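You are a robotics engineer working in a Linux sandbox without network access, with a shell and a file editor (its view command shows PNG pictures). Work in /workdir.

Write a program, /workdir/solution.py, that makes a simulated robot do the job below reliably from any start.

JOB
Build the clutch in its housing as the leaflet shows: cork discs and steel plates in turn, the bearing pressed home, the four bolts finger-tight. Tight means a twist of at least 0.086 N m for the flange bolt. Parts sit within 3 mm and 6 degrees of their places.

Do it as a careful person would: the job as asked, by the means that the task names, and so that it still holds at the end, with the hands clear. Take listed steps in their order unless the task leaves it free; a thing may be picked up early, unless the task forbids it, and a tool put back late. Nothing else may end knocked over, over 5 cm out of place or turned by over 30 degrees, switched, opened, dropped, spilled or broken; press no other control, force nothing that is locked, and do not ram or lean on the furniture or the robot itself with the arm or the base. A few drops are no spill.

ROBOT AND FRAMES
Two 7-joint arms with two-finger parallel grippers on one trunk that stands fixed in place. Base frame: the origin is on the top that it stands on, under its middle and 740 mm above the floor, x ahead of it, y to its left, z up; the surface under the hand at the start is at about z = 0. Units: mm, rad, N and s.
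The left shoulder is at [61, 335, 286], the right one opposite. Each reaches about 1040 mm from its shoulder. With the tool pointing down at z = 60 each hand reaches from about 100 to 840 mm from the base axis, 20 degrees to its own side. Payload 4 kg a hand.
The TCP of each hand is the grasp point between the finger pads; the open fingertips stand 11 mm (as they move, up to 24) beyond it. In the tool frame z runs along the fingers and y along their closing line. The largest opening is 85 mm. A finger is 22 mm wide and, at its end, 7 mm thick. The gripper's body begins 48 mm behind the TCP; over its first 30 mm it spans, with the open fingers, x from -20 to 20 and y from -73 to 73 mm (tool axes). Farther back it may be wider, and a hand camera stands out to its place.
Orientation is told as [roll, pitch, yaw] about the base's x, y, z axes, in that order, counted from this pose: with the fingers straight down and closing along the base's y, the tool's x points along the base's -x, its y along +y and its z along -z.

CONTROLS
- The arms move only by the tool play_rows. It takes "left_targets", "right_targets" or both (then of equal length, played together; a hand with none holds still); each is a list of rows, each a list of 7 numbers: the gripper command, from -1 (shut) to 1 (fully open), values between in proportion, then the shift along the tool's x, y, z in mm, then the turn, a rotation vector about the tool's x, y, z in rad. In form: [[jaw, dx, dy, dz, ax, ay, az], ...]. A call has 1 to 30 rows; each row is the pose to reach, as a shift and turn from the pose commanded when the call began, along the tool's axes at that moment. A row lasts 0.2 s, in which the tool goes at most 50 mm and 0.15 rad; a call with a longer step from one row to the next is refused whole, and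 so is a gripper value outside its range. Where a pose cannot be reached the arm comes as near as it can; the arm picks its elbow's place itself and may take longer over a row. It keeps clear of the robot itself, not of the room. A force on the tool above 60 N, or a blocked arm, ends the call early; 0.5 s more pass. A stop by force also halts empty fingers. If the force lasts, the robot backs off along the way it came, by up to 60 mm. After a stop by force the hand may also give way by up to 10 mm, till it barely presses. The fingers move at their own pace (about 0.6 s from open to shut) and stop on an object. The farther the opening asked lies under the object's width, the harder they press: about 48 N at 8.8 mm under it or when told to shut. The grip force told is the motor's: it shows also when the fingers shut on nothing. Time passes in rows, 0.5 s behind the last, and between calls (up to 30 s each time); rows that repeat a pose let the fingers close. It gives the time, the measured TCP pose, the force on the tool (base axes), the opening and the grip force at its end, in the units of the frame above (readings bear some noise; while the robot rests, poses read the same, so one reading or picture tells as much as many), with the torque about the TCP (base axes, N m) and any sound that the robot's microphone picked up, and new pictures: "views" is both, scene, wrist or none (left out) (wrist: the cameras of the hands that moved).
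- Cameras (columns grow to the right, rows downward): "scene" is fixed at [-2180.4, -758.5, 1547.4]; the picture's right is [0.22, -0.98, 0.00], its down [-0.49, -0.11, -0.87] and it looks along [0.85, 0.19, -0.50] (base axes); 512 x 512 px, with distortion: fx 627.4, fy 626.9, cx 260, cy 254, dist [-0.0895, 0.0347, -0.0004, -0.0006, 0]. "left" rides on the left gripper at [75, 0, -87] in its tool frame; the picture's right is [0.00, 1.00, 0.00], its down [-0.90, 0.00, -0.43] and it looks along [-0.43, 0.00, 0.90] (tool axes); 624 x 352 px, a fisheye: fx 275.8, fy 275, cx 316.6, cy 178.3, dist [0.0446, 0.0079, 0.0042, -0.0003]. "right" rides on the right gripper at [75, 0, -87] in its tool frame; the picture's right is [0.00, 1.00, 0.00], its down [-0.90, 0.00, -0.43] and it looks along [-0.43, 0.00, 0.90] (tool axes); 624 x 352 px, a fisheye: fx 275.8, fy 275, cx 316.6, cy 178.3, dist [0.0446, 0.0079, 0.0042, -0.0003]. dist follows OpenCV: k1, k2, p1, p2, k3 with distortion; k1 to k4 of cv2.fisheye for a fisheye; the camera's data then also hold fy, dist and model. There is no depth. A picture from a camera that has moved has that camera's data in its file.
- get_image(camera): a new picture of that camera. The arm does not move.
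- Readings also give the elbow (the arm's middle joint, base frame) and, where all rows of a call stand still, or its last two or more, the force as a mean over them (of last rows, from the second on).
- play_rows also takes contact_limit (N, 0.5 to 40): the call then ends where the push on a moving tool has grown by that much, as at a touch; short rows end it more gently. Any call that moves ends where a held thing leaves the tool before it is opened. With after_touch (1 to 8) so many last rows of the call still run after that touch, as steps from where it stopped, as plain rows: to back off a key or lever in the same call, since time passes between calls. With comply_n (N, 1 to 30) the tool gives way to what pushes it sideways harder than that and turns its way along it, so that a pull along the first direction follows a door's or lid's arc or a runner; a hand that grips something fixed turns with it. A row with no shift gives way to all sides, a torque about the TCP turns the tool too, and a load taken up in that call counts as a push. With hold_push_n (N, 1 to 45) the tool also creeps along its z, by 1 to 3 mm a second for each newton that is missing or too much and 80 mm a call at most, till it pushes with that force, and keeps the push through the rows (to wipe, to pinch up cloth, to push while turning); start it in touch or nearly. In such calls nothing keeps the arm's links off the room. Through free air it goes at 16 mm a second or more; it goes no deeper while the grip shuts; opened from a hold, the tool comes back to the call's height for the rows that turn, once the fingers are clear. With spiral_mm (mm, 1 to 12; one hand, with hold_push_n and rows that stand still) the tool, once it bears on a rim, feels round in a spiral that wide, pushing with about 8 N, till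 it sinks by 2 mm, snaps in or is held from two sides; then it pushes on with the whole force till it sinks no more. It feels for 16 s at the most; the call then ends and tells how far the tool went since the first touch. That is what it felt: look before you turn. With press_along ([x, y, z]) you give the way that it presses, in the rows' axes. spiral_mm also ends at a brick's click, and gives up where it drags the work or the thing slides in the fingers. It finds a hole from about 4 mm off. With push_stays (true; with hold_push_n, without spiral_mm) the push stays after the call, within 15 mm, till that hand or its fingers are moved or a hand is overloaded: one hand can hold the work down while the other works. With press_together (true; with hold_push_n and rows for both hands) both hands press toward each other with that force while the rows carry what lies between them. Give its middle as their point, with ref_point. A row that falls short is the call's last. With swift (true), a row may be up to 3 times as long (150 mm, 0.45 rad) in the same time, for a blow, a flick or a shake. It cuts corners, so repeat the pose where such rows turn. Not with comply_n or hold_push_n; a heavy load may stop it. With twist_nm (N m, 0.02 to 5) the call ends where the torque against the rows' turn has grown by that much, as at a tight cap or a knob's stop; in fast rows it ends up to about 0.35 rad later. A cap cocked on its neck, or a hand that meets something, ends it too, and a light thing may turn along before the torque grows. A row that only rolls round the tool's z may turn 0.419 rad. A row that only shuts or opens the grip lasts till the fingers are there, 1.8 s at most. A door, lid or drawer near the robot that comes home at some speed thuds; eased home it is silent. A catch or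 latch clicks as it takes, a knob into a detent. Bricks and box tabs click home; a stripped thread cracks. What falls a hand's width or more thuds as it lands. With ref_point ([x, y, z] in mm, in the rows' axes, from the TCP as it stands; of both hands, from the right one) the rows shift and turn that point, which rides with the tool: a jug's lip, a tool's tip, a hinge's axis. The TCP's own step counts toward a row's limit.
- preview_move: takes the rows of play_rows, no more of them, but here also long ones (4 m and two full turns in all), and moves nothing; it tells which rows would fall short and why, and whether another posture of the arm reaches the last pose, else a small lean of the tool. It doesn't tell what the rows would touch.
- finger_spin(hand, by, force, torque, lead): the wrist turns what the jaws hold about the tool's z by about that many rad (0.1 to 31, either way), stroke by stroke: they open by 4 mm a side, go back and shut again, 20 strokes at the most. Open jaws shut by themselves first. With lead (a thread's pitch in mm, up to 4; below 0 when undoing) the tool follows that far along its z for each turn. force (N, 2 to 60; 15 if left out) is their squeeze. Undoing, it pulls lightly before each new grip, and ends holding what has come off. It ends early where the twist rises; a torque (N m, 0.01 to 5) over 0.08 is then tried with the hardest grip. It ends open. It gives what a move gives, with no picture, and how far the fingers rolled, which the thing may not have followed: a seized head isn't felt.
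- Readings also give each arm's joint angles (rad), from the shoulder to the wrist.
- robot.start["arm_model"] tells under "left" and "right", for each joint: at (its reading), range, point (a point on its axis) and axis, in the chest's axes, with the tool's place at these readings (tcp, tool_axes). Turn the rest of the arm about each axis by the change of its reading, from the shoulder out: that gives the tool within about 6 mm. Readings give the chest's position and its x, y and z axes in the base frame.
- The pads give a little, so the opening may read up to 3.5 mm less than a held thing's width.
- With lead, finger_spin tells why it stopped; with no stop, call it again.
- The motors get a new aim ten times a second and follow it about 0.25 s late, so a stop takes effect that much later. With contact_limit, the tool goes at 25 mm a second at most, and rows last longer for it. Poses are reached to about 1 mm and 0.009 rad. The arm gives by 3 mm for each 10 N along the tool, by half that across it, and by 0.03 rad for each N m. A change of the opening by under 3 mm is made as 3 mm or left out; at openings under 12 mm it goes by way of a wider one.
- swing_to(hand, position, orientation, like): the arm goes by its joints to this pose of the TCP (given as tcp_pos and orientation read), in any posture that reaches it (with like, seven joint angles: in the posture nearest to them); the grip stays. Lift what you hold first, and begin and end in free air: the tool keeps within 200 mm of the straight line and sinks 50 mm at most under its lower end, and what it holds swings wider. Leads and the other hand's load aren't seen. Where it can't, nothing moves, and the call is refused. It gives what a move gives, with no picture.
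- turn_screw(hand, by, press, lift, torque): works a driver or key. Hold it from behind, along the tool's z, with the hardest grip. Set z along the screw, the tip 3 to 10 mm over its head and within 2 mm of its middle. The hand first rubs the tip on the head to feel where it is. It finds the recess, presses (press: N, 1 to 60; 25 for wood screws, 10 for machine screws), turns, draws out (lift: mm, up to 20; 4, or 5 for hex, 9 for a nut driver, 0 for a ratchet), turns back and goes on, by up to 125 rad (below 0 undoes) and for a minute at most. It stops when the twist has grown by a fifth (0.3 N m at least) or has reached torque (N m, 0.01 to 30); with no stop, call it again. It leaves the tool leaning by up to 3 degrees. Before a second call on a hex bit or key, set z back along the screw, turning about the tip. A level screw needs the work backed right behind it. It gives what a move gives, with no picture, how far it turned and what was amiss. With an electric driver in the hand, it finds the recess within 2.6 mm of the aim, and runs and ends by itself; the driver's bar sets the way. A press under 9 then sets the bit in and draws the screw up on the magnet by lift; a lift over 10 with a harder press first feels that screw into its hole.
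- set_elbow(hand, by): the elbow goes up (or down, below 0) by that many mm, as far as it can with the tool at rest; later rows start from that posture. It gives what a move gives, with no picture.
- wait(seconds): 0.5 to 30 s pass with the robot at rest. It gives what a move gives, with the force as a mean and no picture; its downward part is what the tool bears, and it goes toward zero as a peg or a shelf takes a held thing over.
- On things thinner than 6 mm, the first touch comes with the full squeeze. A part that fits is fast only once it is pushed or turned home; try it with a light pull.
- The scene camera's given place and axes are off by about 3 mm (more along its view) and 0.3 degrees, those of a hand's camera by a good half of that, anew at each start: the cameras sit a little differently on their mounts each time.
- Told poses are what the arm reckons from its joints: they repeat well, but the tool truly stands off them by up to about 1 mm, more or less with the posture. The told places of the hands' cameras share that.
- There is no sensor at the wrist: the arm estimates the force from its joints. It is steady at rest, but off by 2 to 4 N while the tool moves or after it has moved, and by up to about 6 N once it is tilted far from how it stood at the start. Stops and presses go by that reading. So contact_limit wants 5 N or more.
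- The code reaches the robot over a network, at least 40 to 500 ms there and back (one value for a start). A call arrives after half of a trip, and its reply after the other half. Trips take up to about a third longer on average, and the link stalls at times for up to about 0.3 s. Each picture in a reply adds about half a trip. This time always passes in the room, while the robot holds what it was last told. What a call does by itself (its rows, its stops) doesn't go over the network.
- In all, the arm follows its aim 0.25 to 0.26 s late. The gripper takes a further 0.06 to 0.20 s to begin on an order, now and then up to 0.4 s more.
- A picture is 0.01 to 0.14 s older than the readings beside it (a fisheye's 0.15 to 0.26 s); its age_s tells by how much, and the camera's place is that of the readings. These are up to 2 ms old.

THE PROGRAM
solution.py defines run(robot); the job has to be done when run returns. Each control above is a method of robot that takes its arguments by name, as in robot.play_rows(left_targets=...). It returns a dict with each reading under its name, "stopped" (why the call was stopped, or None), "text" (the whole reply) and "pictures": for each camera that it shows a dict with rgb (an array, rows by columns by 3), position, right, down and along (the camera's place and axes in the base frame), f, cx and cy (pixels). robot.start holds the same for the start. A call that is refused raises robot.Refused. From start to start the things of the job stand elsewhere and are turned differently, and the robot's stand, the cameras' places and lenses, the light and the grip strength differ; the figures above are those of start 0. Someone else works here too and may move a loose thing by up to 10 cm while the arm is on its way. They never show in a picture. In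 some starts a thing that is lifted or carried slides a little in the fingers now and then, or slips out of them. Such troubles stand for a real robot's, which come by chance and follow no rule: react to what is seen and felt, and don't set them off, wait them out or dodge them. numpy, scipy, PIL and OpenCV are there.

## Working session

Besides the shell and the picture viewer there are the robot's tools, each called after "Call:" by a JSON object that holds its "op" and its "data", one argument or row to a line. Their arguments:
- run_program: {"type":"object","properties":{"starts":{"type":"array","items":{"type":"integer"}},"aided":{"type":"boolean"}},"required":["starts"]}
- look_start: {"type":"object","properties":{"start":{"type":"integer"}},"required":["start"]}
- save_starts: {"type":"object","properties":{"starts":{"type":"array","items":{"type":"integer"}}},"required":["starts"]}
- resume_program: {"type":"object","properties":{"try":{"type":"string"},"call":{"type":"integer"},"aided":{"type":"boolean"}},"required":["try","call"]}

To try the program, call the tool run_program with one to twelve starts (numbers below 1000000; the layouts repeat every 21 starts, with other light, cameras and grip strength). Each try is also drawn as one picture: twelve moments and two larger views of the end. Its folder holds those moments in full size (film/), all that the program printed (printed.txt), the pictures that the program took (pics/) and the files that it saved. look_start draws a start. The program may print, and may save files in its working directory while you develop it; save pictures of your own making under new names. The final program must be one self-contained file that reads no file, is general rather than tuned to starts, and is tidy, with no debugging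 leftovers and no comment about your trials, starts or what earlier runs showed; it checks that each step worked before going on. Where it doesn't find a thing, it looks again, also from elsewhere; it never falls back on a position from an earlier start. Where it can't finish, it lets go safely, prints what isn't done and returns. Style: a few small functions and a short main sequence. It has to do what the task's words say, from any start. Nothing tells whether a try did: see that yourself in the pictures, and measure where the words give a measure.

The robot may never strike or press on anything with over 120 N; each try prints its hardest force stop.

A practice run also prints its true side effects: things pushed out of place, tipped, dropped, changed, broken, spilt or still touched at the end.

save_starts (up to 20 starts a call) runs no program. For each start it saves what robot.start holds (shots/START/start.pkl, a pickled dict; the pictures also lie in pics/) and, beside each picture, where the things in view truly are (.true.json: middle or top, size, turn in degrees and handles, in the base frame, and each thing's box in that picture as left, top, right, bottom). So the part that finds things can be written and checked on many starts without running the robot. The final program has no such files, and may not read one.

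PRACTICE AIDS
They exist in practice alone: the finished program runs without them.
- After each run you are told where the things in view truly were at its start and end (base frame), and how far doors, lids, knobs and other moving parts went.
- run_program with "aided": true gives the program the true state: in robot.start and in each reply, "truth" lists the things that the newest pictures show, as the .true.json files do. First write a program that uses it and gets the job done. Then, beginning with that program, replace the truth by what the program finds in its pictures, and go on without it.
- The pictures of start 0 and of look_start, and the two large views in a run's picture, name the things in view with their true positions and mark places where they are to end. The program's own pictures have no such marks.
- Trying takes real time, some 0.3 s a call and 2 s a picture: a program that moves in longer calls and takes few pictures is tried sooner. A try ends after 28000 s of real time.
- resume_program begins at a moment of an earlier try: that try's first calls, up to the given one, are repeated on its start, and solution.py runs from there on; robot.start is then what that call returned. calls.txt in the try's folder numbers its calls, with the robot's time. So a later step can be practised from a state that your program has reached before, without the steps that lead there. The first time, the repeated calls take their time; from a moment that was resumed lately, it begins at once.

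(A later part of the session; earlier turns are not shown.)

```bash
cd /workdir; cat src/a_geometry.py src/b_parts.py src/c_view.py
```

```text
"""Builds the clutch in its housing, step by step as the leaflet shows.

Poses are 4 x 4 matrices in the base frame, in mm. Each part is found by its colour in the hand
cameras' pictures, measured by fitting its edges, carried with a grasp that suits both ends of the
way, and looked at again once it is in.
"""
from bisect import bisect_left
from dataclasses import dataclass
from functools import cache, cached_property
from itertools import islice, product
from operator import itemgetter

import cv2
import numpy as np
from numpy import cos, pi, radians, sin
from numpy.linalg import inv, norm
from scipy import ndimage
from scipy.spatial.transform import Rotation

UP = np.array([0.0, 0.0, 1.0])
first = itemgetter(0)


class Trouble(Exception):
    """A step did not work; it may be tried again."""


# ---------------------------------------------------------------- geometry

def turn(x=0.0, y=0.0, z=0.0):
    """The pose that turns by this rotation vector."""
    pose = np.eye(4)
    pose[:3, :3] = cv2.Rodrigues(np.array([x, y, z], float))[0]
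    return pose


def shift(x=0.0, y=0.0, z=0.0):
    pose = np.eye(4)
    pose[:3, 3] = x, y, z
    return pose


def moved(pose, points):
    return np.asarray(points, float) @ pose[:3, :3].T + pose[:3, 3]


def rotvec(pose):
    return Rotation.from_matrix(pose[:3, :3]).as_rotvec()


def motion(step, about):
    """The motion that turns by step[3:] about a point and shifts by step[:3], in base axes."""
    return shift(*(about + step[:3])) @ turn(*step[3:]) @ shift(*-about)


def step_between(start, end):
    return np.r_[end[:3, 3] - start[:3, 3], rotvec(end @ inv(start))]


def straight(start, end, pace, turning):
    """Poses on the straight way from start to end, at most pace mm and turning rad apart."""
    step = step_between(start, end)
    count = int(max(norm(step[:3]) / pace, norm(step[3:]) / turning)) + 1
    return [motion(step * k / count, start[:3, 3]) @ start for k in range(1, count + 1)]


def unit(vectors):
    return vectors / (norm(vectors, axis=-1, keepdims=True) + 1e-12)


def around(count, start=0.0):
    return start + np.arange(count) * 2 * pi / count


def wrapped(angle):
    return (angle + pi) % (2 * pi) - pi


def lean(pose):
    return np.arccos(np.clip(pose[2, 2], -1, 1))


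def leaning(toward, by):
    """The turn that leans z toward this bearing and keeps y level."""
    return turn(z=toward) @ turn(y=by)


def gap(a, b):
    """The level distance between points."""
    return norm(np.asarray(a)[..., :2] - np.asarray(b)[..., :2], axis=-1)


def lattice(*axes):
    """All points whose coordinates are taken from the axes."""
    return np.stack(np.meshgrid(*axes, indexing='ij'), -1).astype(float)


def block(low, high, spacing):
    """Points that fill a box."""
    return lattice(*[np.linspace(a, b, int(abs(b - a) / spacing) + 2) for a, b in zip(low, high)]).reshape(-1, 3)


DOWN = turn(y=pi)


def tool_axes(yaw, pitch=0.0):
    """The tool pointing down, its camera looking toward yaw; pitch swings the fingers that way."""
    return turn(z=yaw) @ turn(y=-pitch) @ DOWN


# ---------------------------------------------------------------- the parts

def arc(radius, z, angles=None, at=(0, 0)):
    """Points on a level circle, each with its tangent."""
    a = around(max(20, int(radius * 1.3))) if angles is None else np.ravel(angles)
    return np.c_[at[0] + radius * cos(a), at[1] + radius * sin(a), z + 0 * a, -sin(a), cos(a), 0 * a]


def line(start, end, count):
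    start, end = np.array(start, float), np.array(end, float)
    points = start + (np.arange(count)[:, None] + 0.5) / count * (end - start)
    return np.c_[points, np.tile(unit(end - start), (count, 1))]


def placed(pose, edges):
    return np.c_[moved(pose, edges[:, :3]), edges[:, 3:] @ pose[:3, :3].T]


def repeated(count, *edges):
    """The edges, repeated evenly round the z axis."""
    return np.vstack([placed(turn(z=a), np.vstack(edges)) for a in around(count)])


@dataclass
class Grip:
    """A place where the pads can take a part."""
    frame: np.ndarray    # between the pads, with y along their closing line
    width: float
    depths: tuple        # how far the fingertips may reach past it, by preference
    cost: float = 0
    pitches: tuple = tuple(range(-165, 181, 15))   # how the tool may lean about that line, in degrees
    offsets: tuple = (0, 4, -4, 8.5, -8.5)         # how far from the pads' middle it may lie


@dataclass(eq=False)
class Kind:
    """A kind of part, standing on its origin the way it is built in."""
    name: str
    colour: str
    face: tuple          # the ring that shows its colour from above: inner radius, outer radius, height
    tubes: list          # its body: inner radius, outer radius, bottom, top, and x, y where off the axis
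    edges: list          # points on its sharp edges, with tangents
    grips: list = ()
    folds: int = 0       # how many ways round it fits; 0 for any
    sides: list = ()     # the tubes whose walls make its outline; it is then told by its outline alone
    leans: tuple = (0,)  # the leans at which it lies still, in degrees

    def __post_init__(self):
        self.tubes = np.array([tuple(tube) + (0, 0)[:6 - len(tube)] for tube in self.tubes], float)
        self.edges = np.vstack(self.edges)
        self.radius, self.height = self.tubes[:, 1].max(), self.tubes[:, 3].max()
        self.small = self.radius < 12
        self.colours = [self.colour] + ['wood'] * (self.colour in ('gold', 'cork'))
        self.body = np.vstack([arc(r, z, around(int(r * 2) + 6), at)[:, :3] for inner, outer, bottom, top, *at in self.tubes
                               for r, z in block((inner, bottom, 0), (outer, top, 0), 3.5)[::2, :2]])

    def distance(self, points):
        """About how far points in the part's frame lie outside it; below 0 inside."""
        inner, outer, bottom, top, x, y = self.tubes.T
        r = np.hypot(points[..., :1] - x, points[..., 1:2] - y)
        z = points[..., 2:]
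        radial = np.maximum(r - outer, np.where(inner > 0, inner - r, -outer))
        return np.maximum(radial, np.maximum(z - top, bottom - z)).min(-1)

    def outline(self, eye):
        """The edges, and the walls' outlines as seen from eye in the part's frame."""
        walls = [self.edges]
        for _, radius, bottom, top, _, _ in self.tubes[list(self.sides)]:
            spread = np.arccos(radius / max(np.hypot(*eye[:2]), radius))
            for a in np.arctan2(eye[1], eye[0]) + np.array([-spread, spread] if spread else []):
                at = radius * cos(a), radius * sin(a)
                walls.append(line((*at, bottom + 1), (*at, top - 1), int(min(8, (top - bottom) / 1.6))))
        return np.vstack(walls)

    def resting(self, axes, point):
        """The pose with these axes in which the part stands on the level of the point, its middle over it."""
        return shift(*point) @ shift(*-moved(axes, (0, 0, self.height / 2))[:2],
                                     -moved(axes, self.body)[:, 2].min()) @ axes


def by_wall(angle, radius, z, width):
    """Grips on a ring's wall, with the camera on either side; both corners of a pad reach past the ring."""
    return [Grip(turn(z=angle) @ shift(radius, 0, z) @ turn(z=side), width,
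                 z + 11 * abs(np.tan(radians(pitch))) + np.array([2, 0]), 0.03 * abs(pitch), (pitch,), (0,))
            for side, pitch in product((pi / 2, -pi / 2), range(-18, 19, 6))]


def by_ends(length):
    return Grip(shift(z=length / 2) @ turn(x=pi / 2), length, (3.5, 2.5), 1)


POSTS = [(24 * cos(a), 24 * sin(a)) for a in radians([45, 225, 135, 315])]
WALL = radians(np.linspace(9, 36, 6))

HOUSING = Kind(
    'housing', 'red', (68, 79, 8), [(56, 61.5, 34, 68), (0, 66, 0, 34), (0, 8, 34, 62), (0, 113, 0, 8)],
    [repeated(8, arc(61.5, 68, WALL), arc(57.5, 68, WALL)), repeated(4, line((80, -78, 8), (80, 78, 8), 18))], folds=4)
WASHER = Kind(
    'thrust washer', 'gold', (12, 19, 4), [(11, 20, 0, 4)], [arc(r, z) for r in (11.1, 19.9) for z in (0.1, 3.9)],
    [Grip(shift(z=2), 40, (3.5, 2))], folds=2)
CENTRE = Kind(
    'clutch centre', 'steel', (0, 54, 5),
    [(8, 54, 0, 4.5), (33, 37, 0, 27), (8, 15, 0, 23)] + [(3, 5, 0, 54, *at) for at in POSTS],
    [arc(53.6, 4.5), arc(32.7, 27), arc(36.8, 27), arc(15, 23)] + [arc(3, 54, at=at) for at in POSTS],
    [Grip(turn(z=pi / 4) @ shift(z=44), 58, (10, 7))], folds=4)
CORK = Kind(
    'cork disc', 'cork', (44, 54, 3), [(43.5, 55, 0, 3)],
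    [arc(43.5, 3), repeated(8, arc(55, 3, radians(np.linspace(10, 35, 5))), line((61, -5, 2.5), (61, 5, 2.5), 3),
                            line((56, 6, 2.5), (60.5, 6, 2.5), 2), line((56, -6, 2.5), (60.5, -6, 2.5), 2))],
    by_wall(0, 51.5, 1.5, 19) + by_wall(0.34, 48.7, 1.5, 13) + by_wall(-0.34, 48.7, 1.5, 13), folds=8)
STEEL = Kind(
    'steel plate', 'steel', (41, 53, 2), [(37.5, 54, 0, 2)],
    [arc(54, 2), repeated(16, arc(41, 2, radians([-2, 2])), arc(37.5, 2, radians([8.5, 14])),
                          line((38.5, 3.6, 2), (40, 3.6, 2), 1), line((38.5, -3.6, 2), (40, -3.6, 2), 1))],
    by_wall(0, 45, 1, 18), folds=16)
PLATE = Kind(
    'spring plate', 'steel', (0, 54, 8), [(6, 55, 0, 8), (11, 14.5, 8, 18)],
    [arc(55, 8), arc(14.5, 18), arc(12, 18)] + [arc(5.35, 8, at=at) for at in POSTS],
    [Grip(shift(z=13), 29, (3.5, 2.5))], folds=4)
BEARING = Kind(
    'bearing', 'blue', (6, 10, 9), [(0, 11, 0, 9)], [arc(9.6, 9, around(28)), arc(6.3, 9), arc(10.9, 0.5)],
    [Grip(shift(z=7), 22, (3.5, 2.5))])
PIN = Kind(
    'lifter pin', 'black', (0, 6, 11), [(0, 6.8, 8, 17), (0, 3.8, 1, 8), (0, 2.8, 0, 1)],
    [arc(6.7, 16.9), arc(6.7, 8), arc(3.75, 1), arc(2.8, 0)],
    [Grip(shift(z=12.5), 13.6, (3.5, 2.5)), by_ends(17)], sides=[0, 1], leans=(0, 68, 90, 180))
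SPRING = Kind(
    'spring', 'green', (0, 8, 12), [(0, 8.4, 0, 24)], [arc(8.4, 0.3), arc(8.4, 23.7)],
    [Grip(shift(z=19), 16.8, (7, 5)), by_ends(24)], sides=[0], leans=(0, 90))
BOLT = Kind(
    'flange bolt', 'gold', (0, 7, 15), [(0, 9.5, 14, 15.8), (0, 2.9, 1.3, 14), (0, 6, 15.8, 23.8), (0, 1.9, 0, 1.3)],
    [arc(9.4, 14.1, around(28)), arc(9.4, 15.6, around(28)), arc(1.9, 0.1, around(10)), arc(2.85, 1.4, around(10)),
     repeated(6, line((-3.46, 6, 23.8), (3.46, 6, 23.8), 3), line((6.9, 0, 17), (6.9, 0, 23.3), 3))],
    [Grip(shift(z=19.8), 12, (2.5, 1.8)), Grip(shift(z=14.9), 19, (5, 3.5), 1.5), by_ends(23.8)],
    folds=2, sides=[1], leans=(106.4, 180))


@dataclass(eq=False)
class Thing:
    kind: Kind
    pose: np.ndarray
    score: float = 0.0

    def distance(self, points):
        return self.kind.distance(moved(inv(self.pose), points))

    def meets(self, shape):
        """Whether it meets any of these balls (x, y, z, radius)."""
        near = shape[norm(shape[:, :3] - self.middle, axis=1) - shape[:, 3] < self.kind.radius + self.kind.height / 2]
        return len(near) > 0 and (self.distance(near[:, :3]) < near[:, 3]).any()

    @property
    def middle(self):
        return moved(self.pose, (0, 0, self.kind.height / 2))

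    @property
    def body(self):
        return moved(self.pose, self.kind.body)


# ---------------------------------------------------------------- pictures

MOUNT = shift(75, 0, -87.3) @ turn(y=-radians(25.5)) @ turn(z=pi / 2)
PAD_EDGES = np.vstack([edge for s in (1, -1) for edge in (
    line((11, s * 49.4, -25), (11, s * 49.4, -1), 8), line((11, s * 44.2, -25), (11, s * 44.2, 7), 8),
    line((11, s * 44.5, -25.8), (11, s * 48.2, -25.8), 4), line((11, s * 42.8, 8.1), (11, s * 44.2, 8.1), 3),
    line((-11, s * 42.8, -13), (-11, s * 42.8, 8), 8), line((-7, s * 42.55, 11.3), (7, s * 42.55, 11.3), 6))])
# Blocks that make a finger: half its width, its thickness, and from where to where behind its tip.
FINGER = ((11, 7, 0, 38), (7.5, 13, 5, 38), (15, 19, 38, 46), (19, 34, 46, 95))
# How high things of a colour stand; its shades, as logarithms of red / green, blue / green and green against the bench's.
COLOURS = {'bench': (-1, (0, 0, -0.3)), 'steel': (18, (0.15, -0.13, 0.35)), 'black': (17, (0.13, -0.08, -0.7)),
           'cork': (15, (0.36, -0.3, 0)), 'wood': (12, (0.36, -0.5, 0.3)), 'gold': (20, (0.36, -0.76, 0)),
           'green': (25, (-0.24, -0.42, -0.4)), 'red': (21, (0.9, -0.15, -0.5)),
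           'blue': (10, (-0.08, 0.17, -0.3), (0.09, 0.05, 0.5))}
DOT, DISC = (cv2.getStructuringElement(cv2.MORPH_ELLIPSE, (size, size)) for size in (5, 11))


def tip(opening):
    """How far the fingertips stand beyond the TCP."""
    return np.sqrt(57.0 ** 2 - (opening / 2 - 5.6) ** 2) - 32.6


def finger_distance(points, opening):
    """About how far points in the tool's frame lie outside the fingers."""
    x, y, behind = np.abs(points[..., 0]), np.abs(points[..., 1]) - opening / 2, tip(opening) - points[..., 2]
    return np.min([np.max([x - half, y - thick, -y, start - behind], 0) for half, thick, start, _ in FINGER], 0)


class View:
    """A hand camera's picture, with where the camera and the fingers were."""

    def __init__(self, picture, tool, opening, mount, bench):
        self.picture, self.tool, self.opening, self.mount, self.bench = picture, tool, opening, mount, bench
        self.pose = tool @ mount
        self.eye = self.pose[:3, 3]
        self.focal = np.array([picture['f'], picture['fy']])
        self.centre = np.array([picture['cx'], picture['cy']])
        self.bend = np.r_[np.array(picture['dist'])[::-1], 1]
        self.rgb = cv2.GaussianBlur(np.asarray(picture['rgb'], np.float32), (0, 0), 0.6)
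        self.size = np.array(self.rgb.shape[1::-1])
        self.masks, self.contrasts = {}, {}

    def from_tool(self):
        """The same view in the tool's frame."""
        return View(self.picture, np.eye(4), self.opening, self.mount, self.bench)

    def project(self, points):
        p = (points - self.eye) @ self.pose[:3, :3]
        r = np.hypot(p[..., 0], p[..., 1]) + 1e-9
        angle = np.arctan2(r, p[..., 2])
        return self.centre + self.focal * p[..., :2] * (angle * np.polyval(self.bend, angle ** 2) / r)[..., None]

    def nearest(self, pixels):
        """The rows and columns nearest to the pixels; the picture's border for those outside it."""
        whole = np.clip(np.rint(pixels), 0, self.size - 1).astype(int)
        return whole[..., 1], whole[..., 0]

    def read(self, image, points):
        return image[self.nearest(self.project(points))]

    @cached_property
    def blind(self):
        """The pixels that show the fingers or lie at the picture's border."""
        blind = np.array(norm(lattice(*map(np.arange, self.size)) - self.centre, axis=-1).T > 300, np.uint8, order='C')
        blind[:3] = blind[-25:] = blind[:, :3] = blind[:, -3:] = 1
        for (half, thick, start, end), side in product(FINGER, (-1, 1)):
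            inner = self.opening / 2
            corners = block((-half, side * inner, tip(self.opening) - start),
                            (half, side * (inner + thick), tip(self.opening) - end), 10)
            pixels = np.rint(self.project(moved(self.tool, corners))).astype(np.int32)
            cv2.fillConvexPoly(blind, cv2.convexHull(pixels), 1)
        return cv2.dilate(blind, np.ones((5, 5))) > 0

    @cached_property
    def colours(self):
        """For each pixel, the number of its colour; -1 where the view is blind."""
        red, green, blue = cv2.split(np.log((self.rgb + 8) / (self.bench + 8)).astype(np.float32))
        misses = [np.min([(red - green - r) ** 2 + (blue - green - b) ** 2 + (0.12 * (green - g)) ** 2
                          for r, b, g in shades], 0) for _, *shades in COLOURS.values()]
        return np.where(self.blind, -1, np.argmin(misses, 0)).astype(np.int8)

    def showing(self, *colours):
        return np.isin(self.colours, [list(COLOURS).index(colour) for colour in colours])

    def mask(self, kind):
        """The pixels that show the colour of a kind of part, with small holes filled."""
        if kind not in self.masks:
            same = self.showing(*kind.colours).astype(np.float32)
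            if kind.colour == 'black':   # glare counts in part, and thin shadows do not count
                same = cv2.morphologyEx(same + 0.6 * self.showing('steel').astype(np.float32), cv2.MORPH_CLOSE, DOT)
                self.masks[kind] = cv2.morphologyEx(same, cv2.MORPH_OPEN, DOT)
            else:
                self.masks[kind] = cv2.morphologyEx(same, cv2.MORPH_CLOSE, DISC)
        return self.masks[kind]

    def contrast(self, kind):
        """For eight directions, how much the picture changes at every pixel; or the mask, for a part told by outline."""
        key = kind if kind and kind.sides else None
        if key not in self.contrasts:
            soft = cv2.GaussianBlur(60 * self.mask(key) if key else self.rgb, (0, 0), 1.3 if key else 0.8)
            dx, dy = (np.atleast_3d(cv2.Sobel(soft, -1, *order)) / 3 for order in ((1, 0), (0, 1)))
            change = np.array([norm(dx * cos(a) + dy * sin(a), axis=-1) for a in around(16)[:8]], np.float32)
            self.contrasts[key] = np.sqrt(np.minimum(change, 70))
        return self.contrasts[key]

    def silhouette(self, thing):
        """The pixels that the thing covers."""
        image = np.zeros(self.rgb.shape[:2], np.uint8)
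        for _, radius, bottom, top, *at in thing.kind.tubes:
            rims = np.vstack([arc(radius, z, at=at)[:, :3] for z in (bottom, top)])
            pixels = np.rint(8 * self.project(moved(thing.pose, rims))).astype(np.int32)
            cv2.fillConvexPoly(image, cv2.convexHull(pixels), 1, shift=3)
        return image

    def sees(self, points, things=()):
        """Which of the points are in the picture and hidden by neither the fingers nor the things."""
        pixels = self.project(points)
        clear = (np.abs(pixels - self.size / 2) < self.size / 2 - 4).all(-1) & (norm(pixels - self.centre, axis=-1) < 300)
        ray = unit(self.eye - points)[:, None]
        for thing in things:
            steps = np.r_[1:8:0.7, 8:70:1.8][:, None]
            clear[clear] = thing.distance(points[clear, None] + steps * ray[clear]).min(1) > -0.35
        steps = np.minimum(np.r_[70:140:2.0][:, None], norm(points - self.eye, axis=1)[:, None, None] - 1.5)
        return clear & (finger_distance(moved(inv(self.tool), self.eye - steps * ray), self.opening).min(1) > 0.4)

    def edges_of(self, thing, others=()):
        """The thing's edges that the view shows."""
        edges = placed(thing.pose, thing.kind.outline(moved(inv(thing.pose), self.eye)))
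        if thing.kind.sides:
            behind = edges[:, None, :3] + np.r_[1:28:0.7][:, None] * unit(edges[:, :3] - self.eye)[:, None]
            edges = edges[thing.distance(behind).min(1) > -0.35]
        return edges[self.sees(edges[:, :3], {thing, *others})]

    def across(self, edges):
        """The edge points' pixels, and the directions across the edges there."""
        pixels = self.project(edges[:, :3])
        along = unit(self.project(edges[:, :3] + 0.05 * edges[:, 3:]) - pixels)
        return pixels, along[:, ::-1] * (-1, 1)

    def match(self, edges, offsets, kind=None):
        """For each offset of the edges, how well they then lie on the picture's."""
        normal = self.across(edges)[1]
        direction = np.rint(np.arctan2(normal[:, 1], normal[:, 0]) * 8 / pi).astype(int) % 8
        strength = self.contrast(kind)[(direction, *self.nearest(self.project(edges[:, :3] + offsets[:, None])))]
        return strength.sum(1) / max(len(edges), 15)

    def find_edges(self, edges, reach):
        """For each edge point, how many pixels off the picture's edge lies, and how strong that is."""
        pixels, normal = self.across(edges)
        steps = np.arange(-reach - 1.5, reach + 1.51, 0.5)
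        at = (pixels[:, None] + steps[:, None] * normal[:, None]).T[::-1]
        profile = np.array([ndimage.map_coordinates(self.rgb[..., k], at, order=1, mode='nearest') for k in range(3)]).T
        slope = norm(profile[:, 4:] - profile[:, :-4], axis=-1)
        before, here, after, steps = slope[:, :-2], slope[:, 1:-1], slope[:, 2:], steps[3:-3]
        peaks = np.where((here >= before) & (here >= after), np.sqrt(here) * np.exp(-0.5 * (steps / reach) ** 2), 0)
        best = np.arange(len(edges)), peaks.argmax(1)
        between = (after - before)[best] / (2 * (2 * here - before - after)[best] + 1e-6)
        return steps[best[1]] + 0.5 * np.clip(between, -1, 1), np.where(peaks[best] > 0, here[best], 0)

    def pull(self, edges, reach, about):
        """Rows (Jacobian | offset | weight) for the step about a point that lays the edges on the picture's."""
        points = edges[:, :3]
        pixels, normal = self.across(edges)
        offset, strength = self.find_edges(edges, reach)
        slope = np.stack([((self.project(points + d) - pixels) * normal).sum(1) for d in np.eye(3) * 0.01], 1) * 100
        return np.c_[slope, np.cross(points - about, slope), offset, np.clip(strength / 20 - 0.3, 0, 1) ** 2]


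def robust_step(rows, reach, off, give):
    """The step that best meets the pulls, while off + step stays within about give."""
    slopes, offset, weight = rows[:, :6], rows[:, 6], rows[:, 7]
    step, stiffness = np.zeros(6), np.array(give, float) ** -2
    for _ in range(5):
        trusted = slopes.T * weight / (1 + ((offset - slopes @ step) / (0.3 * reach)) ** 2)
        step = np.linalg.solve(trusted @ slopes + np.diag(stiffness), trusted @ offset - off * stiffness)
    return step


def fit_together(things, views, others, give, reaches=(4, 3, 2, 1.5, 1.5)):
    """The motion that lays the things' edges on the views', and the share of them that then lie there."""
    step, about = np.zeros(6), things[0].middle
    for reach in (*reaches, None):
        there = [Thing(thing.kind, motion(step, about) @ thing.pose) for thing in things]
        edges = [np.vstack([view.edges_of(thing, [*there, *others]) for thing in there]) for view in views]
        if reach:
            rows = np.vstack([view.pull(seen, reach, about + step[:3]) for view, seen in zip(views, edges)])
            step = step + robust_step(rows, reach, step, give)
    offset, strength = np.hstack([view.find_edges(seen, 1.5) for view, seen in zip(views, edges)])
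    return motion(step, about), ((np.abs(offset) < 0.9) & (strength > 9)).sum() / max(len(offset), 15)


def fit(thing, views, others, give, reaches=(4, 3, 2, 1.5, 1.5)):
    change, score = fit_together([thing], views, others, give, reaches)
    return Thing(thing.kind, change @ thing.pose, score)


def calibrated(pictures):
    """Where a camera truly sits on its hand, told from the open fingers; and the bench's colour in it."""
    pixels = np.array([picture['rgb'] for picture in pictures], np.float32)
    red, green, blue = np.moveaxis(pixels, -1, 0)
    bench = np.median(pixels[(blue > 1.1 * red) & (blue > 0.95 * green) & (blue > 50)], 0)
    view = View({**pictures[0], 'rgb': 255 * (np.median(pixels, 0) / 255) ** 0.6}, np.eye(4), 85, MOUNT, bench)
    offsets = block((-5, -5, -5), (5, 5, 5), 0.5)
    step = np.r_[offsets[view.match(PAD_EDGES, offsets).argmax()], 0, 0, 0]
    for reach in (2, 1.5, 1.5, 1.5):
        rows = view.pull(placed(motion(step, 0 * UP), PAD_EDGES), reach, step[:3])
        step = step + robust_step(rows, reach, step, (10, 10, 10, 0.004, 0.004, 0.004))
    return inv(motion(step, 0 * UP)) @ MOUNT, bench
```

```bash
cd /workdir; cat src/d_find.py src/e_arm.py
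```

```text
# ---------------------------------------------------------------- finding and measuring

CELL = 2.0
FIXED = 1e-3
RAILS = 12
TILTS = [np.eye(4)] + [turn(0.16 * cos(a), 0.16 * sin(a)) for a in around(6)]


def shown(view, points, *colours):
    """Which of the points show one of the colours."""
    return view.read(view.showing(*colours), points)


def spots(kind, views, cells, levels):
    """The points over the cells where the views show the kind's colour in its shape: (match, point), best first."""
    inner, outer, _ = kind.face
    steps = CELL * np.arange(-(outer // CELL) - 5, outer // CELL + 6)
    r = norm(lattice(steps, steps), axis=-1)
    face, rim = (r >= inner) & (r <= outer), (abs(r - outer - 7) <= 2) | (abs(r - inner + 9) <= 3)

    def match(view, z):
        colours = view.read(view.colours, cells + z * UP)
        same = colours == list(COLOURS).index(kind.colour)
        alike = view.read(view.mask(kind), cells + z * UP) == 1 if kind.small else same
        return (cv2.filter2D(same.astype(np.float32), -1, face / face.sum())
                - cv2.filter2D((alike | (colours < 0)).astype(np.float32), -1, rim / rim.sum())).clip(0)

    matches = np.array([np.sort([match(view, z) for view in views], 0)[-2:].mean(0) for z in levels])
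    best, points = matches.max(0), cells + np.array(levels)[matches.argmax(0)][..., None] * UP
    found = []
    peaks = (best > 0.08) & (best == ndimage.maximum_filter(best, 7))
    for value, point in sorted(zip(best[peaks], points[peaks]), key=lambda spot: -spot[0]):
        if all(gap(point, other) > min(1.6 * kind.radius, 40) for _, other in found):
            found.append((value, point))
    return found


def orientations(kind):
    """The ways in which a loose part may be turned."""
    if kind.sides:
        return [leaning(a, by) for by in radians(range(0, 91 if kind is SPRING else 181, 15))
                for a in around(int(20 * sin(by)) + 1)]
    yaws = around(96)[:96 // kind.folds] if kind.folds > 2 else [0]
    return [tilt @ turn(z=yaw) for yaw in yaws for tilt in (TILTS[:1] if kind is HOUSING else TILTS)]


def likeness(thing, views, others=()):
    """How well the part's colour in the views covers its face, or agrees with its silhouette."""
    kind = thing.kind
    if kind.sides:
        both = either = 0
        for view in views:
            inside = view.silhouette(thing)
            near = (cv2.dilate(inside, DISC) > 0) & ~view.blind
            both += np.minimum(inside, view.mask(kind))[near].sum()
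            either += np.maximum(inside, view.mask(kind) == 1)[near].sum()
        return both / max(either, 100)
    inner, outer, z = kind.face
    points = moved(thing.pose, np.vstack([arc(r, z)[:, :3] for r in np.linspace(inner + 1, outer - 1, 3)]))
    hits = np.hstack([shown(view, points[view.sees(points, [thing, *others])], *kind.colours) for view in views])
    return hits.sum() / max(len(hits), 15)


def merit(thing, views, others):
    return thing.score + (5 if thing.kind.sides else 1) * likeness(thing, views, others)


def at_rest(thing, views, others):
    """The thing, set to the nearest lean and level at which such a part lies, and fitted there."""
    kind, pose = thing.kind, thing.pose
    toward = np.arctan2(pose[1, 2], pose[0, 2])
    rest = radians(min(kind.leans, key=lambda degrees: abs(radians(degrees) - lean(pose))))
    axes = leaning(toward, rest) @ inv(leaning(toward, lean(pose))) @ shift(*-pose[:3, 3]) @ pose
    bottom = thing.middle[2] - moved(kind.resting(axes, 0 * UP), (0, 0, kind.height / 2))[2]
    level = 0 if bottom < 4.5 else RAILS if abs(bottom - RAILS) < 2.5 and kind in (CORK, STEEL) else bottom
    guess = Thing(kind, kind.resting(axes, (*thing.middle[:2], level)))
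    return fit(guess, views, others, (3, 3, 2 if level == bottom else FIXED, FIXED, FIXED, 0.2), (2, 1.5, 1.5))


def best_guesses(kind, poses, offsets, views):
    """The part in each of the poses, shifted by the offset at which it best matches the views; the best first."""
    guesses = []
    for pose in poses:
        matches = sum(view.match(view.edges_of(Thing(kind, pose)), offsets, kind) for view in views)
        guesses.append(Thing(kind, shift(*offsets[matches.argmax()]) @ pose, matches.max()))
    return sorted(guesses, key=lambda guess: -guess.score)


def measure(kind, point, views, others):
    """The part whose coloured face lies near the point, fitted to the views."""
    offsets = lattice(*[np.arange(-2.4, 2.5, 1.2)] * 2, np.arange(-6, 6.1, 1.5)).reshape(-1, 3)
    poses = [shift(*point) @ axes @ shift(z=-kind.face[2]) for axes in orientations(kind)]
    guesses = best_guesses(kind, poses, offsets, views)
    reaches = (2, 1.5, 1.5) if kind.small else (4, 3, 2, 1.5, 1.5)
    free = [fit(guess, views, others, (3, 3, 3, 0.1, 0.1, 0.1), reaches) for guess in guesses[:5]]
    starts = list(free)
    for rest in radians(kind.leans) if kind.small else ():
        starts += [guess for guess in guesses if abs(lean(guess.pose) - rest) < 0.15][:2]
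    rested = [at_rest(thing, views, others) for thing in starts]

    def worth(thing):
        plausible = (thing in rested) * (1 + kind.small * (thing.body[:, 2].min() < 1))
        return merit(thing, views, others) + (0.3 if kind.small else 0.12) * plausible

    thing = max(rested + [thing for thing in free if thing.body[:, 2].min() > -1], key=worth)
    if kind.small:
        toward = np.arctan2(thing.pose[1, 2], thing.pose[0, 2])
        thing.pose = shift(*thing.pose[:3, 3]) @ leaning(toward, lean(thing.pose))
    if kind is WASHER:
        thing.pose = thing.pose @ turn(z=board_bearing(thing, views) - pi / 2)
    return thing


def in_fingers(load, view):
    """A large held part, fitted to a view in the tool's frame: where it is thought to be, unless it has plainly slid."""
    edges, guesses = view.edges_of(load), []
    offsets = lattice(np.arange(-6, 6.1), [0], np.arange(-3, 8.1)).reshape(-1, 3)
    for pitch, yaw in product(np.linspace(-0.3, 0.3, 11), np.linspace(-0.09, 0.09, 5)):
        change = motion(np.array([0, 0, 0, 0, pitch, yaw]), (tip(view.opening) - 3) * UP)
        matches = view.match(placed(change, edges), offsets)
        guesses.append((matches.max(), Thing(load.kind, shift(*offsets[matches.argmax()]) @ change @ load.pose)))
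    stayed, slid = (fit(guess, [view], [], (2, 2, 2, 0.08, 0.08, 0.08)) for guess in (load, max(guesses, key=first)[1]))
    return slid if slid.score > stayed.score + 0.08 else stayed


def has_slid(load, view):
    """Whether a view in the tool's frame shows a small held part plainly elsewhere than it is thought to be."""
    steps = np.arange(-8, 8.1, 0.5)
    matches = view.match(view.edges_of(load), steps[:, None] * (1, 0, 0), load.kind)
    return matches.max() > 1.12 * matches[abs(steps) <= 1.5].max()


def over_seat(home, rise, views, others):
    """The part as it lies at its seat or up to so far above it; None if it is not there."""
    offsets = lattice([-1.5, 0, 1.5], [-1.5, 0, 1.5], np.arange(3, rise + 4, 1.5)).reshape(-1, 3)
    guesses = best_guesses(home.kind, [home.pose @ tilt for tilt in TILTS], offsets, views)[:3]
    seated = fit(home, views, others, (0.5, 0.5, 2, 0.02, 0.02, 0.04), (3, 2, 1.5, 1.5))
    hanging = [fit(guess, views, others, (2, 2, 2, 0.08, 0.08, 0.08), (3, 2, 1.5, 1.5)) for guess in guesses]
    best = max([seated, *hanging], key=lambda thing: merit(thing, views, others) + 0.05 * (thing is seated))
    return best if convincing(best, views, others) else None


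def board_bearing(washer, views):
    """Which way the board under the washer runs: the pads are clear of its battens only along it."""
    angles = around(48)
    wood = sum(shown(view, moved(washer.pose, arc(31, -8, angles)[:, :3]), 'wood', 'cork', 'gold') for view in views)
    return np.angle(wood @ np.exp(2j * angles)) / 2


def convincing(thing, views, others):
    firm = thing.score > 0.6 and thing.body[:, 2].min() < 1
    return thing.score > 0.4 and likeness(thing, views, others) > (0.65 if thing.kind.sides and not firm else 0.5)


def clutter(views, thing=None):
    """A function that tells up to what height other things may stand at points, by the colours there."""
    images = []
    for view in views:
        heights = np.array([colour[0] for colour in COLOURS.values()] + [26], np.float32)[view.colours]
        for point in thing.body if thing else ():
            radius = 2.8 * view.focal[0] / norm(point - view.eye)
            cv2.circle(heights, np.rint(view.project(point)).astype(int).tolist(), round(radius), -1, -1)
        images.append(cv2.dilate(cv2.erode(heights, np.ones((4, 4))), np.ones((6, 6))))
    return lambda points: np.min([view.read(image, points) for view, image in zip(views, images)] or [-1], 0)


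def bench_and_leaflet(views, cells):
    """The cells where loose parts may lie; the frame of the leaflet's foot, and half its width."""
    bare = np.any([shown(view, cells, 'bench') for view in views], 0).astype(np.uint8)
    _, labels, stats, _ = cv2.connectedComponentsWithStats(cv2.morphologyEx(bare, cv2.MORPH_OPEN, np.ones((9, 9))))
    left, top, width, height, _ = stats[1 + stats[1:, 4].argmax()]
    bench = np.zeros(bare.shape, bool)
    bench[top + 5:top + height - 5, left + 5:left + width - 5] = True
    covered = (bench & (bare == 0) & (cells[..., 0] > 400)).astype(np.uint8)
    covered = cv2.morphologyEx(covered, cv2.MORPH_OPEN, np.ones((62, 62)))
    if not covered.any():
        raise Trouble('the leaflet was not found')
    corners = cv2.boxPoints(cv2.minAreaRect(cells[covered > 0][:, :2].astype(np.float32)))
    right, left = sorted(sorted(corners, key=lambda corner: corner[0])[:2], key=lambda corner: corner[1])
    foot = shift(*(left + right) / 2) @ turn(z=np.arctan2(right[0] - left[0], left[1] - right[1]))
    half = norm(left - right) / 2
    local = moved(inv(foot), cells)
    return bench & ((local[..., 0] < -3) | (np.abs(local[..., 1]) > half + 3)), foot, half


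# ---------------------------------------------------------------- the arms

SHOULDER = np.array([60.0, 330.0, 285.8])
UPPER_ARM, FOREARM, WRIST = 420.8, 314.3, 309.5
JOINT_LIMITS = np.array([2.95, 2.1, 2.95, 2.47, 2.95, 1.97, 2.85])
OPEN = 85.0


def balls(points, radius):
    return np.c_[points, np.full(len(points), radius)]


def lowest(shape):
    return (shape[:, 2] - shape[:, 3]).min()


def strain(joints):
    """A cost that grows toward the joints' stops and as the arm stretches."""
    return 0.5 * ((joints / JOINT_LIMITS) ** 6).sum() + max(0, 1 - joints[3])


@cache
def hand_balls(opening):
    """Balls (x, y, z, radius) in the tool's frame that fill the fingers, the gripper and its camera."""
    end, knuckles = tip(opening), 62 + opening / 8
    fingers = [balls(block((-half, side * opening / 2, end - start), (half, side * (opening / 2 + thick), end - stop),
                           4.5 if stop < 40 else 12), 0.5 if stop < 40 else 3)
               for (half, thick, start, stop), side in product(FINGER, (-1, 1))]
    return np.vstack([*fingers, balls(block((-20, -knuckles, -95), (20, knuckles, -55), 18), 4),
                      balls(block((-45, -25, -125), (95, 25, -80), 18), 9),
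                      balls(block((0, 0, -WRIST), (0, 0, -120), 30)[::4], 48)])


class Arm:
    """One arm with its gripper and camera."""

    def __init__(self, robot, side):
        self.robot, self.side, self.reply = robot, side, robot.start
        self.sign = 1 if side == 'left' else -1
        self.mirror = np.diag([1.0, self.sign, 1.0, 1.0])
        self.rest = shift(60, self.sign * 660, 330) @ tool_axes(-self.sign * pi / 2)
        self.middle = self.posture(shift(380, self.sign * 330, 330) @ tool_axes(pi))
        self.asked = OPEN
        self.optics = None   # the camera's true mount, and the bench's colour in it
        self.load = None     # the thing in the fingers, in the tool's frame
        self.heard = ''

    def reading(self, name):
        return np.array(self.reply[f'{self.side}_{name}'], float)

    @property
    def pose(self):
        roll, pitch, yaw = self.reading('orientation')
        return shift(*self.reading('tcp_pos')) @ turn(z=yaw) @ turn(y=pitch) @ turn(x=roll) @ DOWN

    @property
    def joints(self):
        return self.reading('joint angles')

    @property
    def opening(self):
        return float(self.reading('grip_width'))

    @property
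    def resting(self):
        return gap(self.pose[:3, 3], self.rest[:3, 3]) < 20

    def links(self, joints):
        """The frames of the elbow, the wrist and the tool at these joint angles."""
        elbow = shift(*SHOULDER) @ turn(z=-joints[0]) @ turn(y=joints[1]) @ turn(z=joints[2]) @ shift(z=UPPER_ARM)
        wrist = elbow @ turn(y=joints[3]) @ shift(z=FOREARM)
        tool = wrist @ turn(z=joints[4]) @ turn(y=joints[5]) @ turn(z=joints[6] - pi) @ shift(z=WRIST)
        return self.mirror @ np.array([elbow, wrist, tool]) @ self.mirror

    def posture(self, tool, like=None):
        """Joint angles for a tool pose, the elbow up, or near to given angles; None if out of reach."""
        tool = self.mirror @ tool @ self.mirror
        wrist = tool[:3, 3] - WRIST * tool[:3, 2] - SHOULDER
        bend = np.arccos(np.clip((wrist @ wrist - UPPER_ARM ** 2 - FOREARM ** 2) / (2 * UPPER_ARM * FOREARM), -1, 1))
        rise = np.arccos(unit(wrist)[2]) - np.arctan2(FOREARM * sin(bend), UPPER_ARM + FOREARM * cos(bend))
        bearing = np.arctan2(wrist[1], wrist[0])
        hand = turn(y=-rise - bend) @ turn(z=-bearing) @ tool @ turn(z=pi)
        angles = np.array([-bearing, rise, 0, bend, np.arctan2(hand[1, 2], hand[0, 2]),
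                           np.arccos(min(hand[2, 2], 1)), np.arctan2(hand[2, 1], -hand[2, 0])])
        flipped = np.r_[angles[:4], wrapped(angles[4] + pi), -angles[5], wrapped(angles[6] + pi)]
        options = [q for q in (angles, flipped) if (abs(q) < JOINT_LIMITS).all() and min(bend, angles[5]) > 0.3
                   and (like is None or abs(q - like).max() < 1.2)]
        return min(options, key=lambda q: abs(q[4]), default=None)

    def shape(self, tool, joints=None, opening=None):
        """Balls that fill the hand at this pose, what it holds, and the forearm at these joint angles."""
        parts = [hand_balls(round(self.opening if opening is None else opening))]
        if self.load:
            parts.append(balls(self.load.body[::3], 1.5))
        shape = np.vstack(parts)
        shape[:, :3] = moved(tool, shape[:, :3])
        return shape if joints is None else np.vstack([shape, self.forearm(joints)])

    def forearm(self, joints):
        return balls(np.linspace(*self.links(joints)[:2, :3, 3], 7), 55)

    def raised(self, tool, height):
        """The tool pose, lifted until no part of the hand or its load is under that height."""
        return shift(z=max(0, height - lowest(self.shape(tool)))) @ tool

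    def call(self, control, **arguments):
        """Runs a control; tells whether nothing stopped it."""
        self.reply = control(**arguments)
        self.heard += ''.join(row for row in self.reply['text'].splitlines() if 'heard' in row)
        return not self.reply['stopped']

    def play(self, poses, **options):
        """Plays tool poses that are given in the tool's own frame."""
        jaw = float(np.clip(2 * self.asked / OPEN - 1, -1, 1))
        rows = [[jaw, *pose[:3, 3].tolist(), *rotvec(pose).tolist()] for pose in poses]
        return self.call(self.robot.play_rows, **{f'{self.side}_targets': rows}, **options)

    def move(self, target, pace=45.0, **options):
        """Goes straight to the target by pace mm a row; tells whether nothing stopped it."""
        start = self.pose
        step = step_between(start, target)
        if norm(step[:3]) < 0.2 and norm(step[3:]) < 0.004:
            return True
        poses = straight(start, target, max(pace, norm(step[:3]) / 28), 0.13)
        return self.play([inv(start) @ pose for pose in poses + poses[-1:]], **options)

    def reach(self, target, pace=45.0, within=2.5):
        """Goes straight to the target, and corrects until the readings say that it is there."""
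        for _ in range(4):
            if not self.move(target, pace):
                raise Trouble(f"the {self.side} arm was stopped: {self.reply['stopped']}")
            miss = step_between(self.pose, target)
            miss = max(norm(miss[:3]), 50 * norm(miss[3:]))
            if miss < within:
                return
        if miss > 2.5:
            raise Trouble(f'the {self.side} arm fell short')

    def swing(self, joints, target=None, splits=3):
        """Goes by the joints, in halves where the whole way bends too far."""
        target = self.links(joints)[2] if target is None else target
        angles = Rotation.from_matrix((target @ DOWN)[:3, :3]).as_euler('xyz')
        try:
            if not self.call(self.robot.swing_to, hand=self.side, position=target[:3, 3].tolist(),
                             orientation=angles.tolist(), like=joints.tolist()):
                raise Trouble(f"the {self.side} arm was stopped: {self.reply['stopped']}")
        except self.robot.Refused as refusal:
            if not splits:
                raise Trouble(f'the {self.side} arm found no way: {refusal}')
            self.swing((self.joints + joints) / 2, None, splits - 1)
            self.swing(joints, target, splits - 1)

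    def grip(self, opening):
        opening = min(opening, OPEN)
        if opening != self.asked:
            self.asked = opening
            self.play([np.eye(4)] * 2)

    def picture(self):
        return self.robot.get_image(camera=self.side)['pictures'][self.side]

    def look(self):
        return View(self.picture(), self.pose, self.opening, *self.optics)
```

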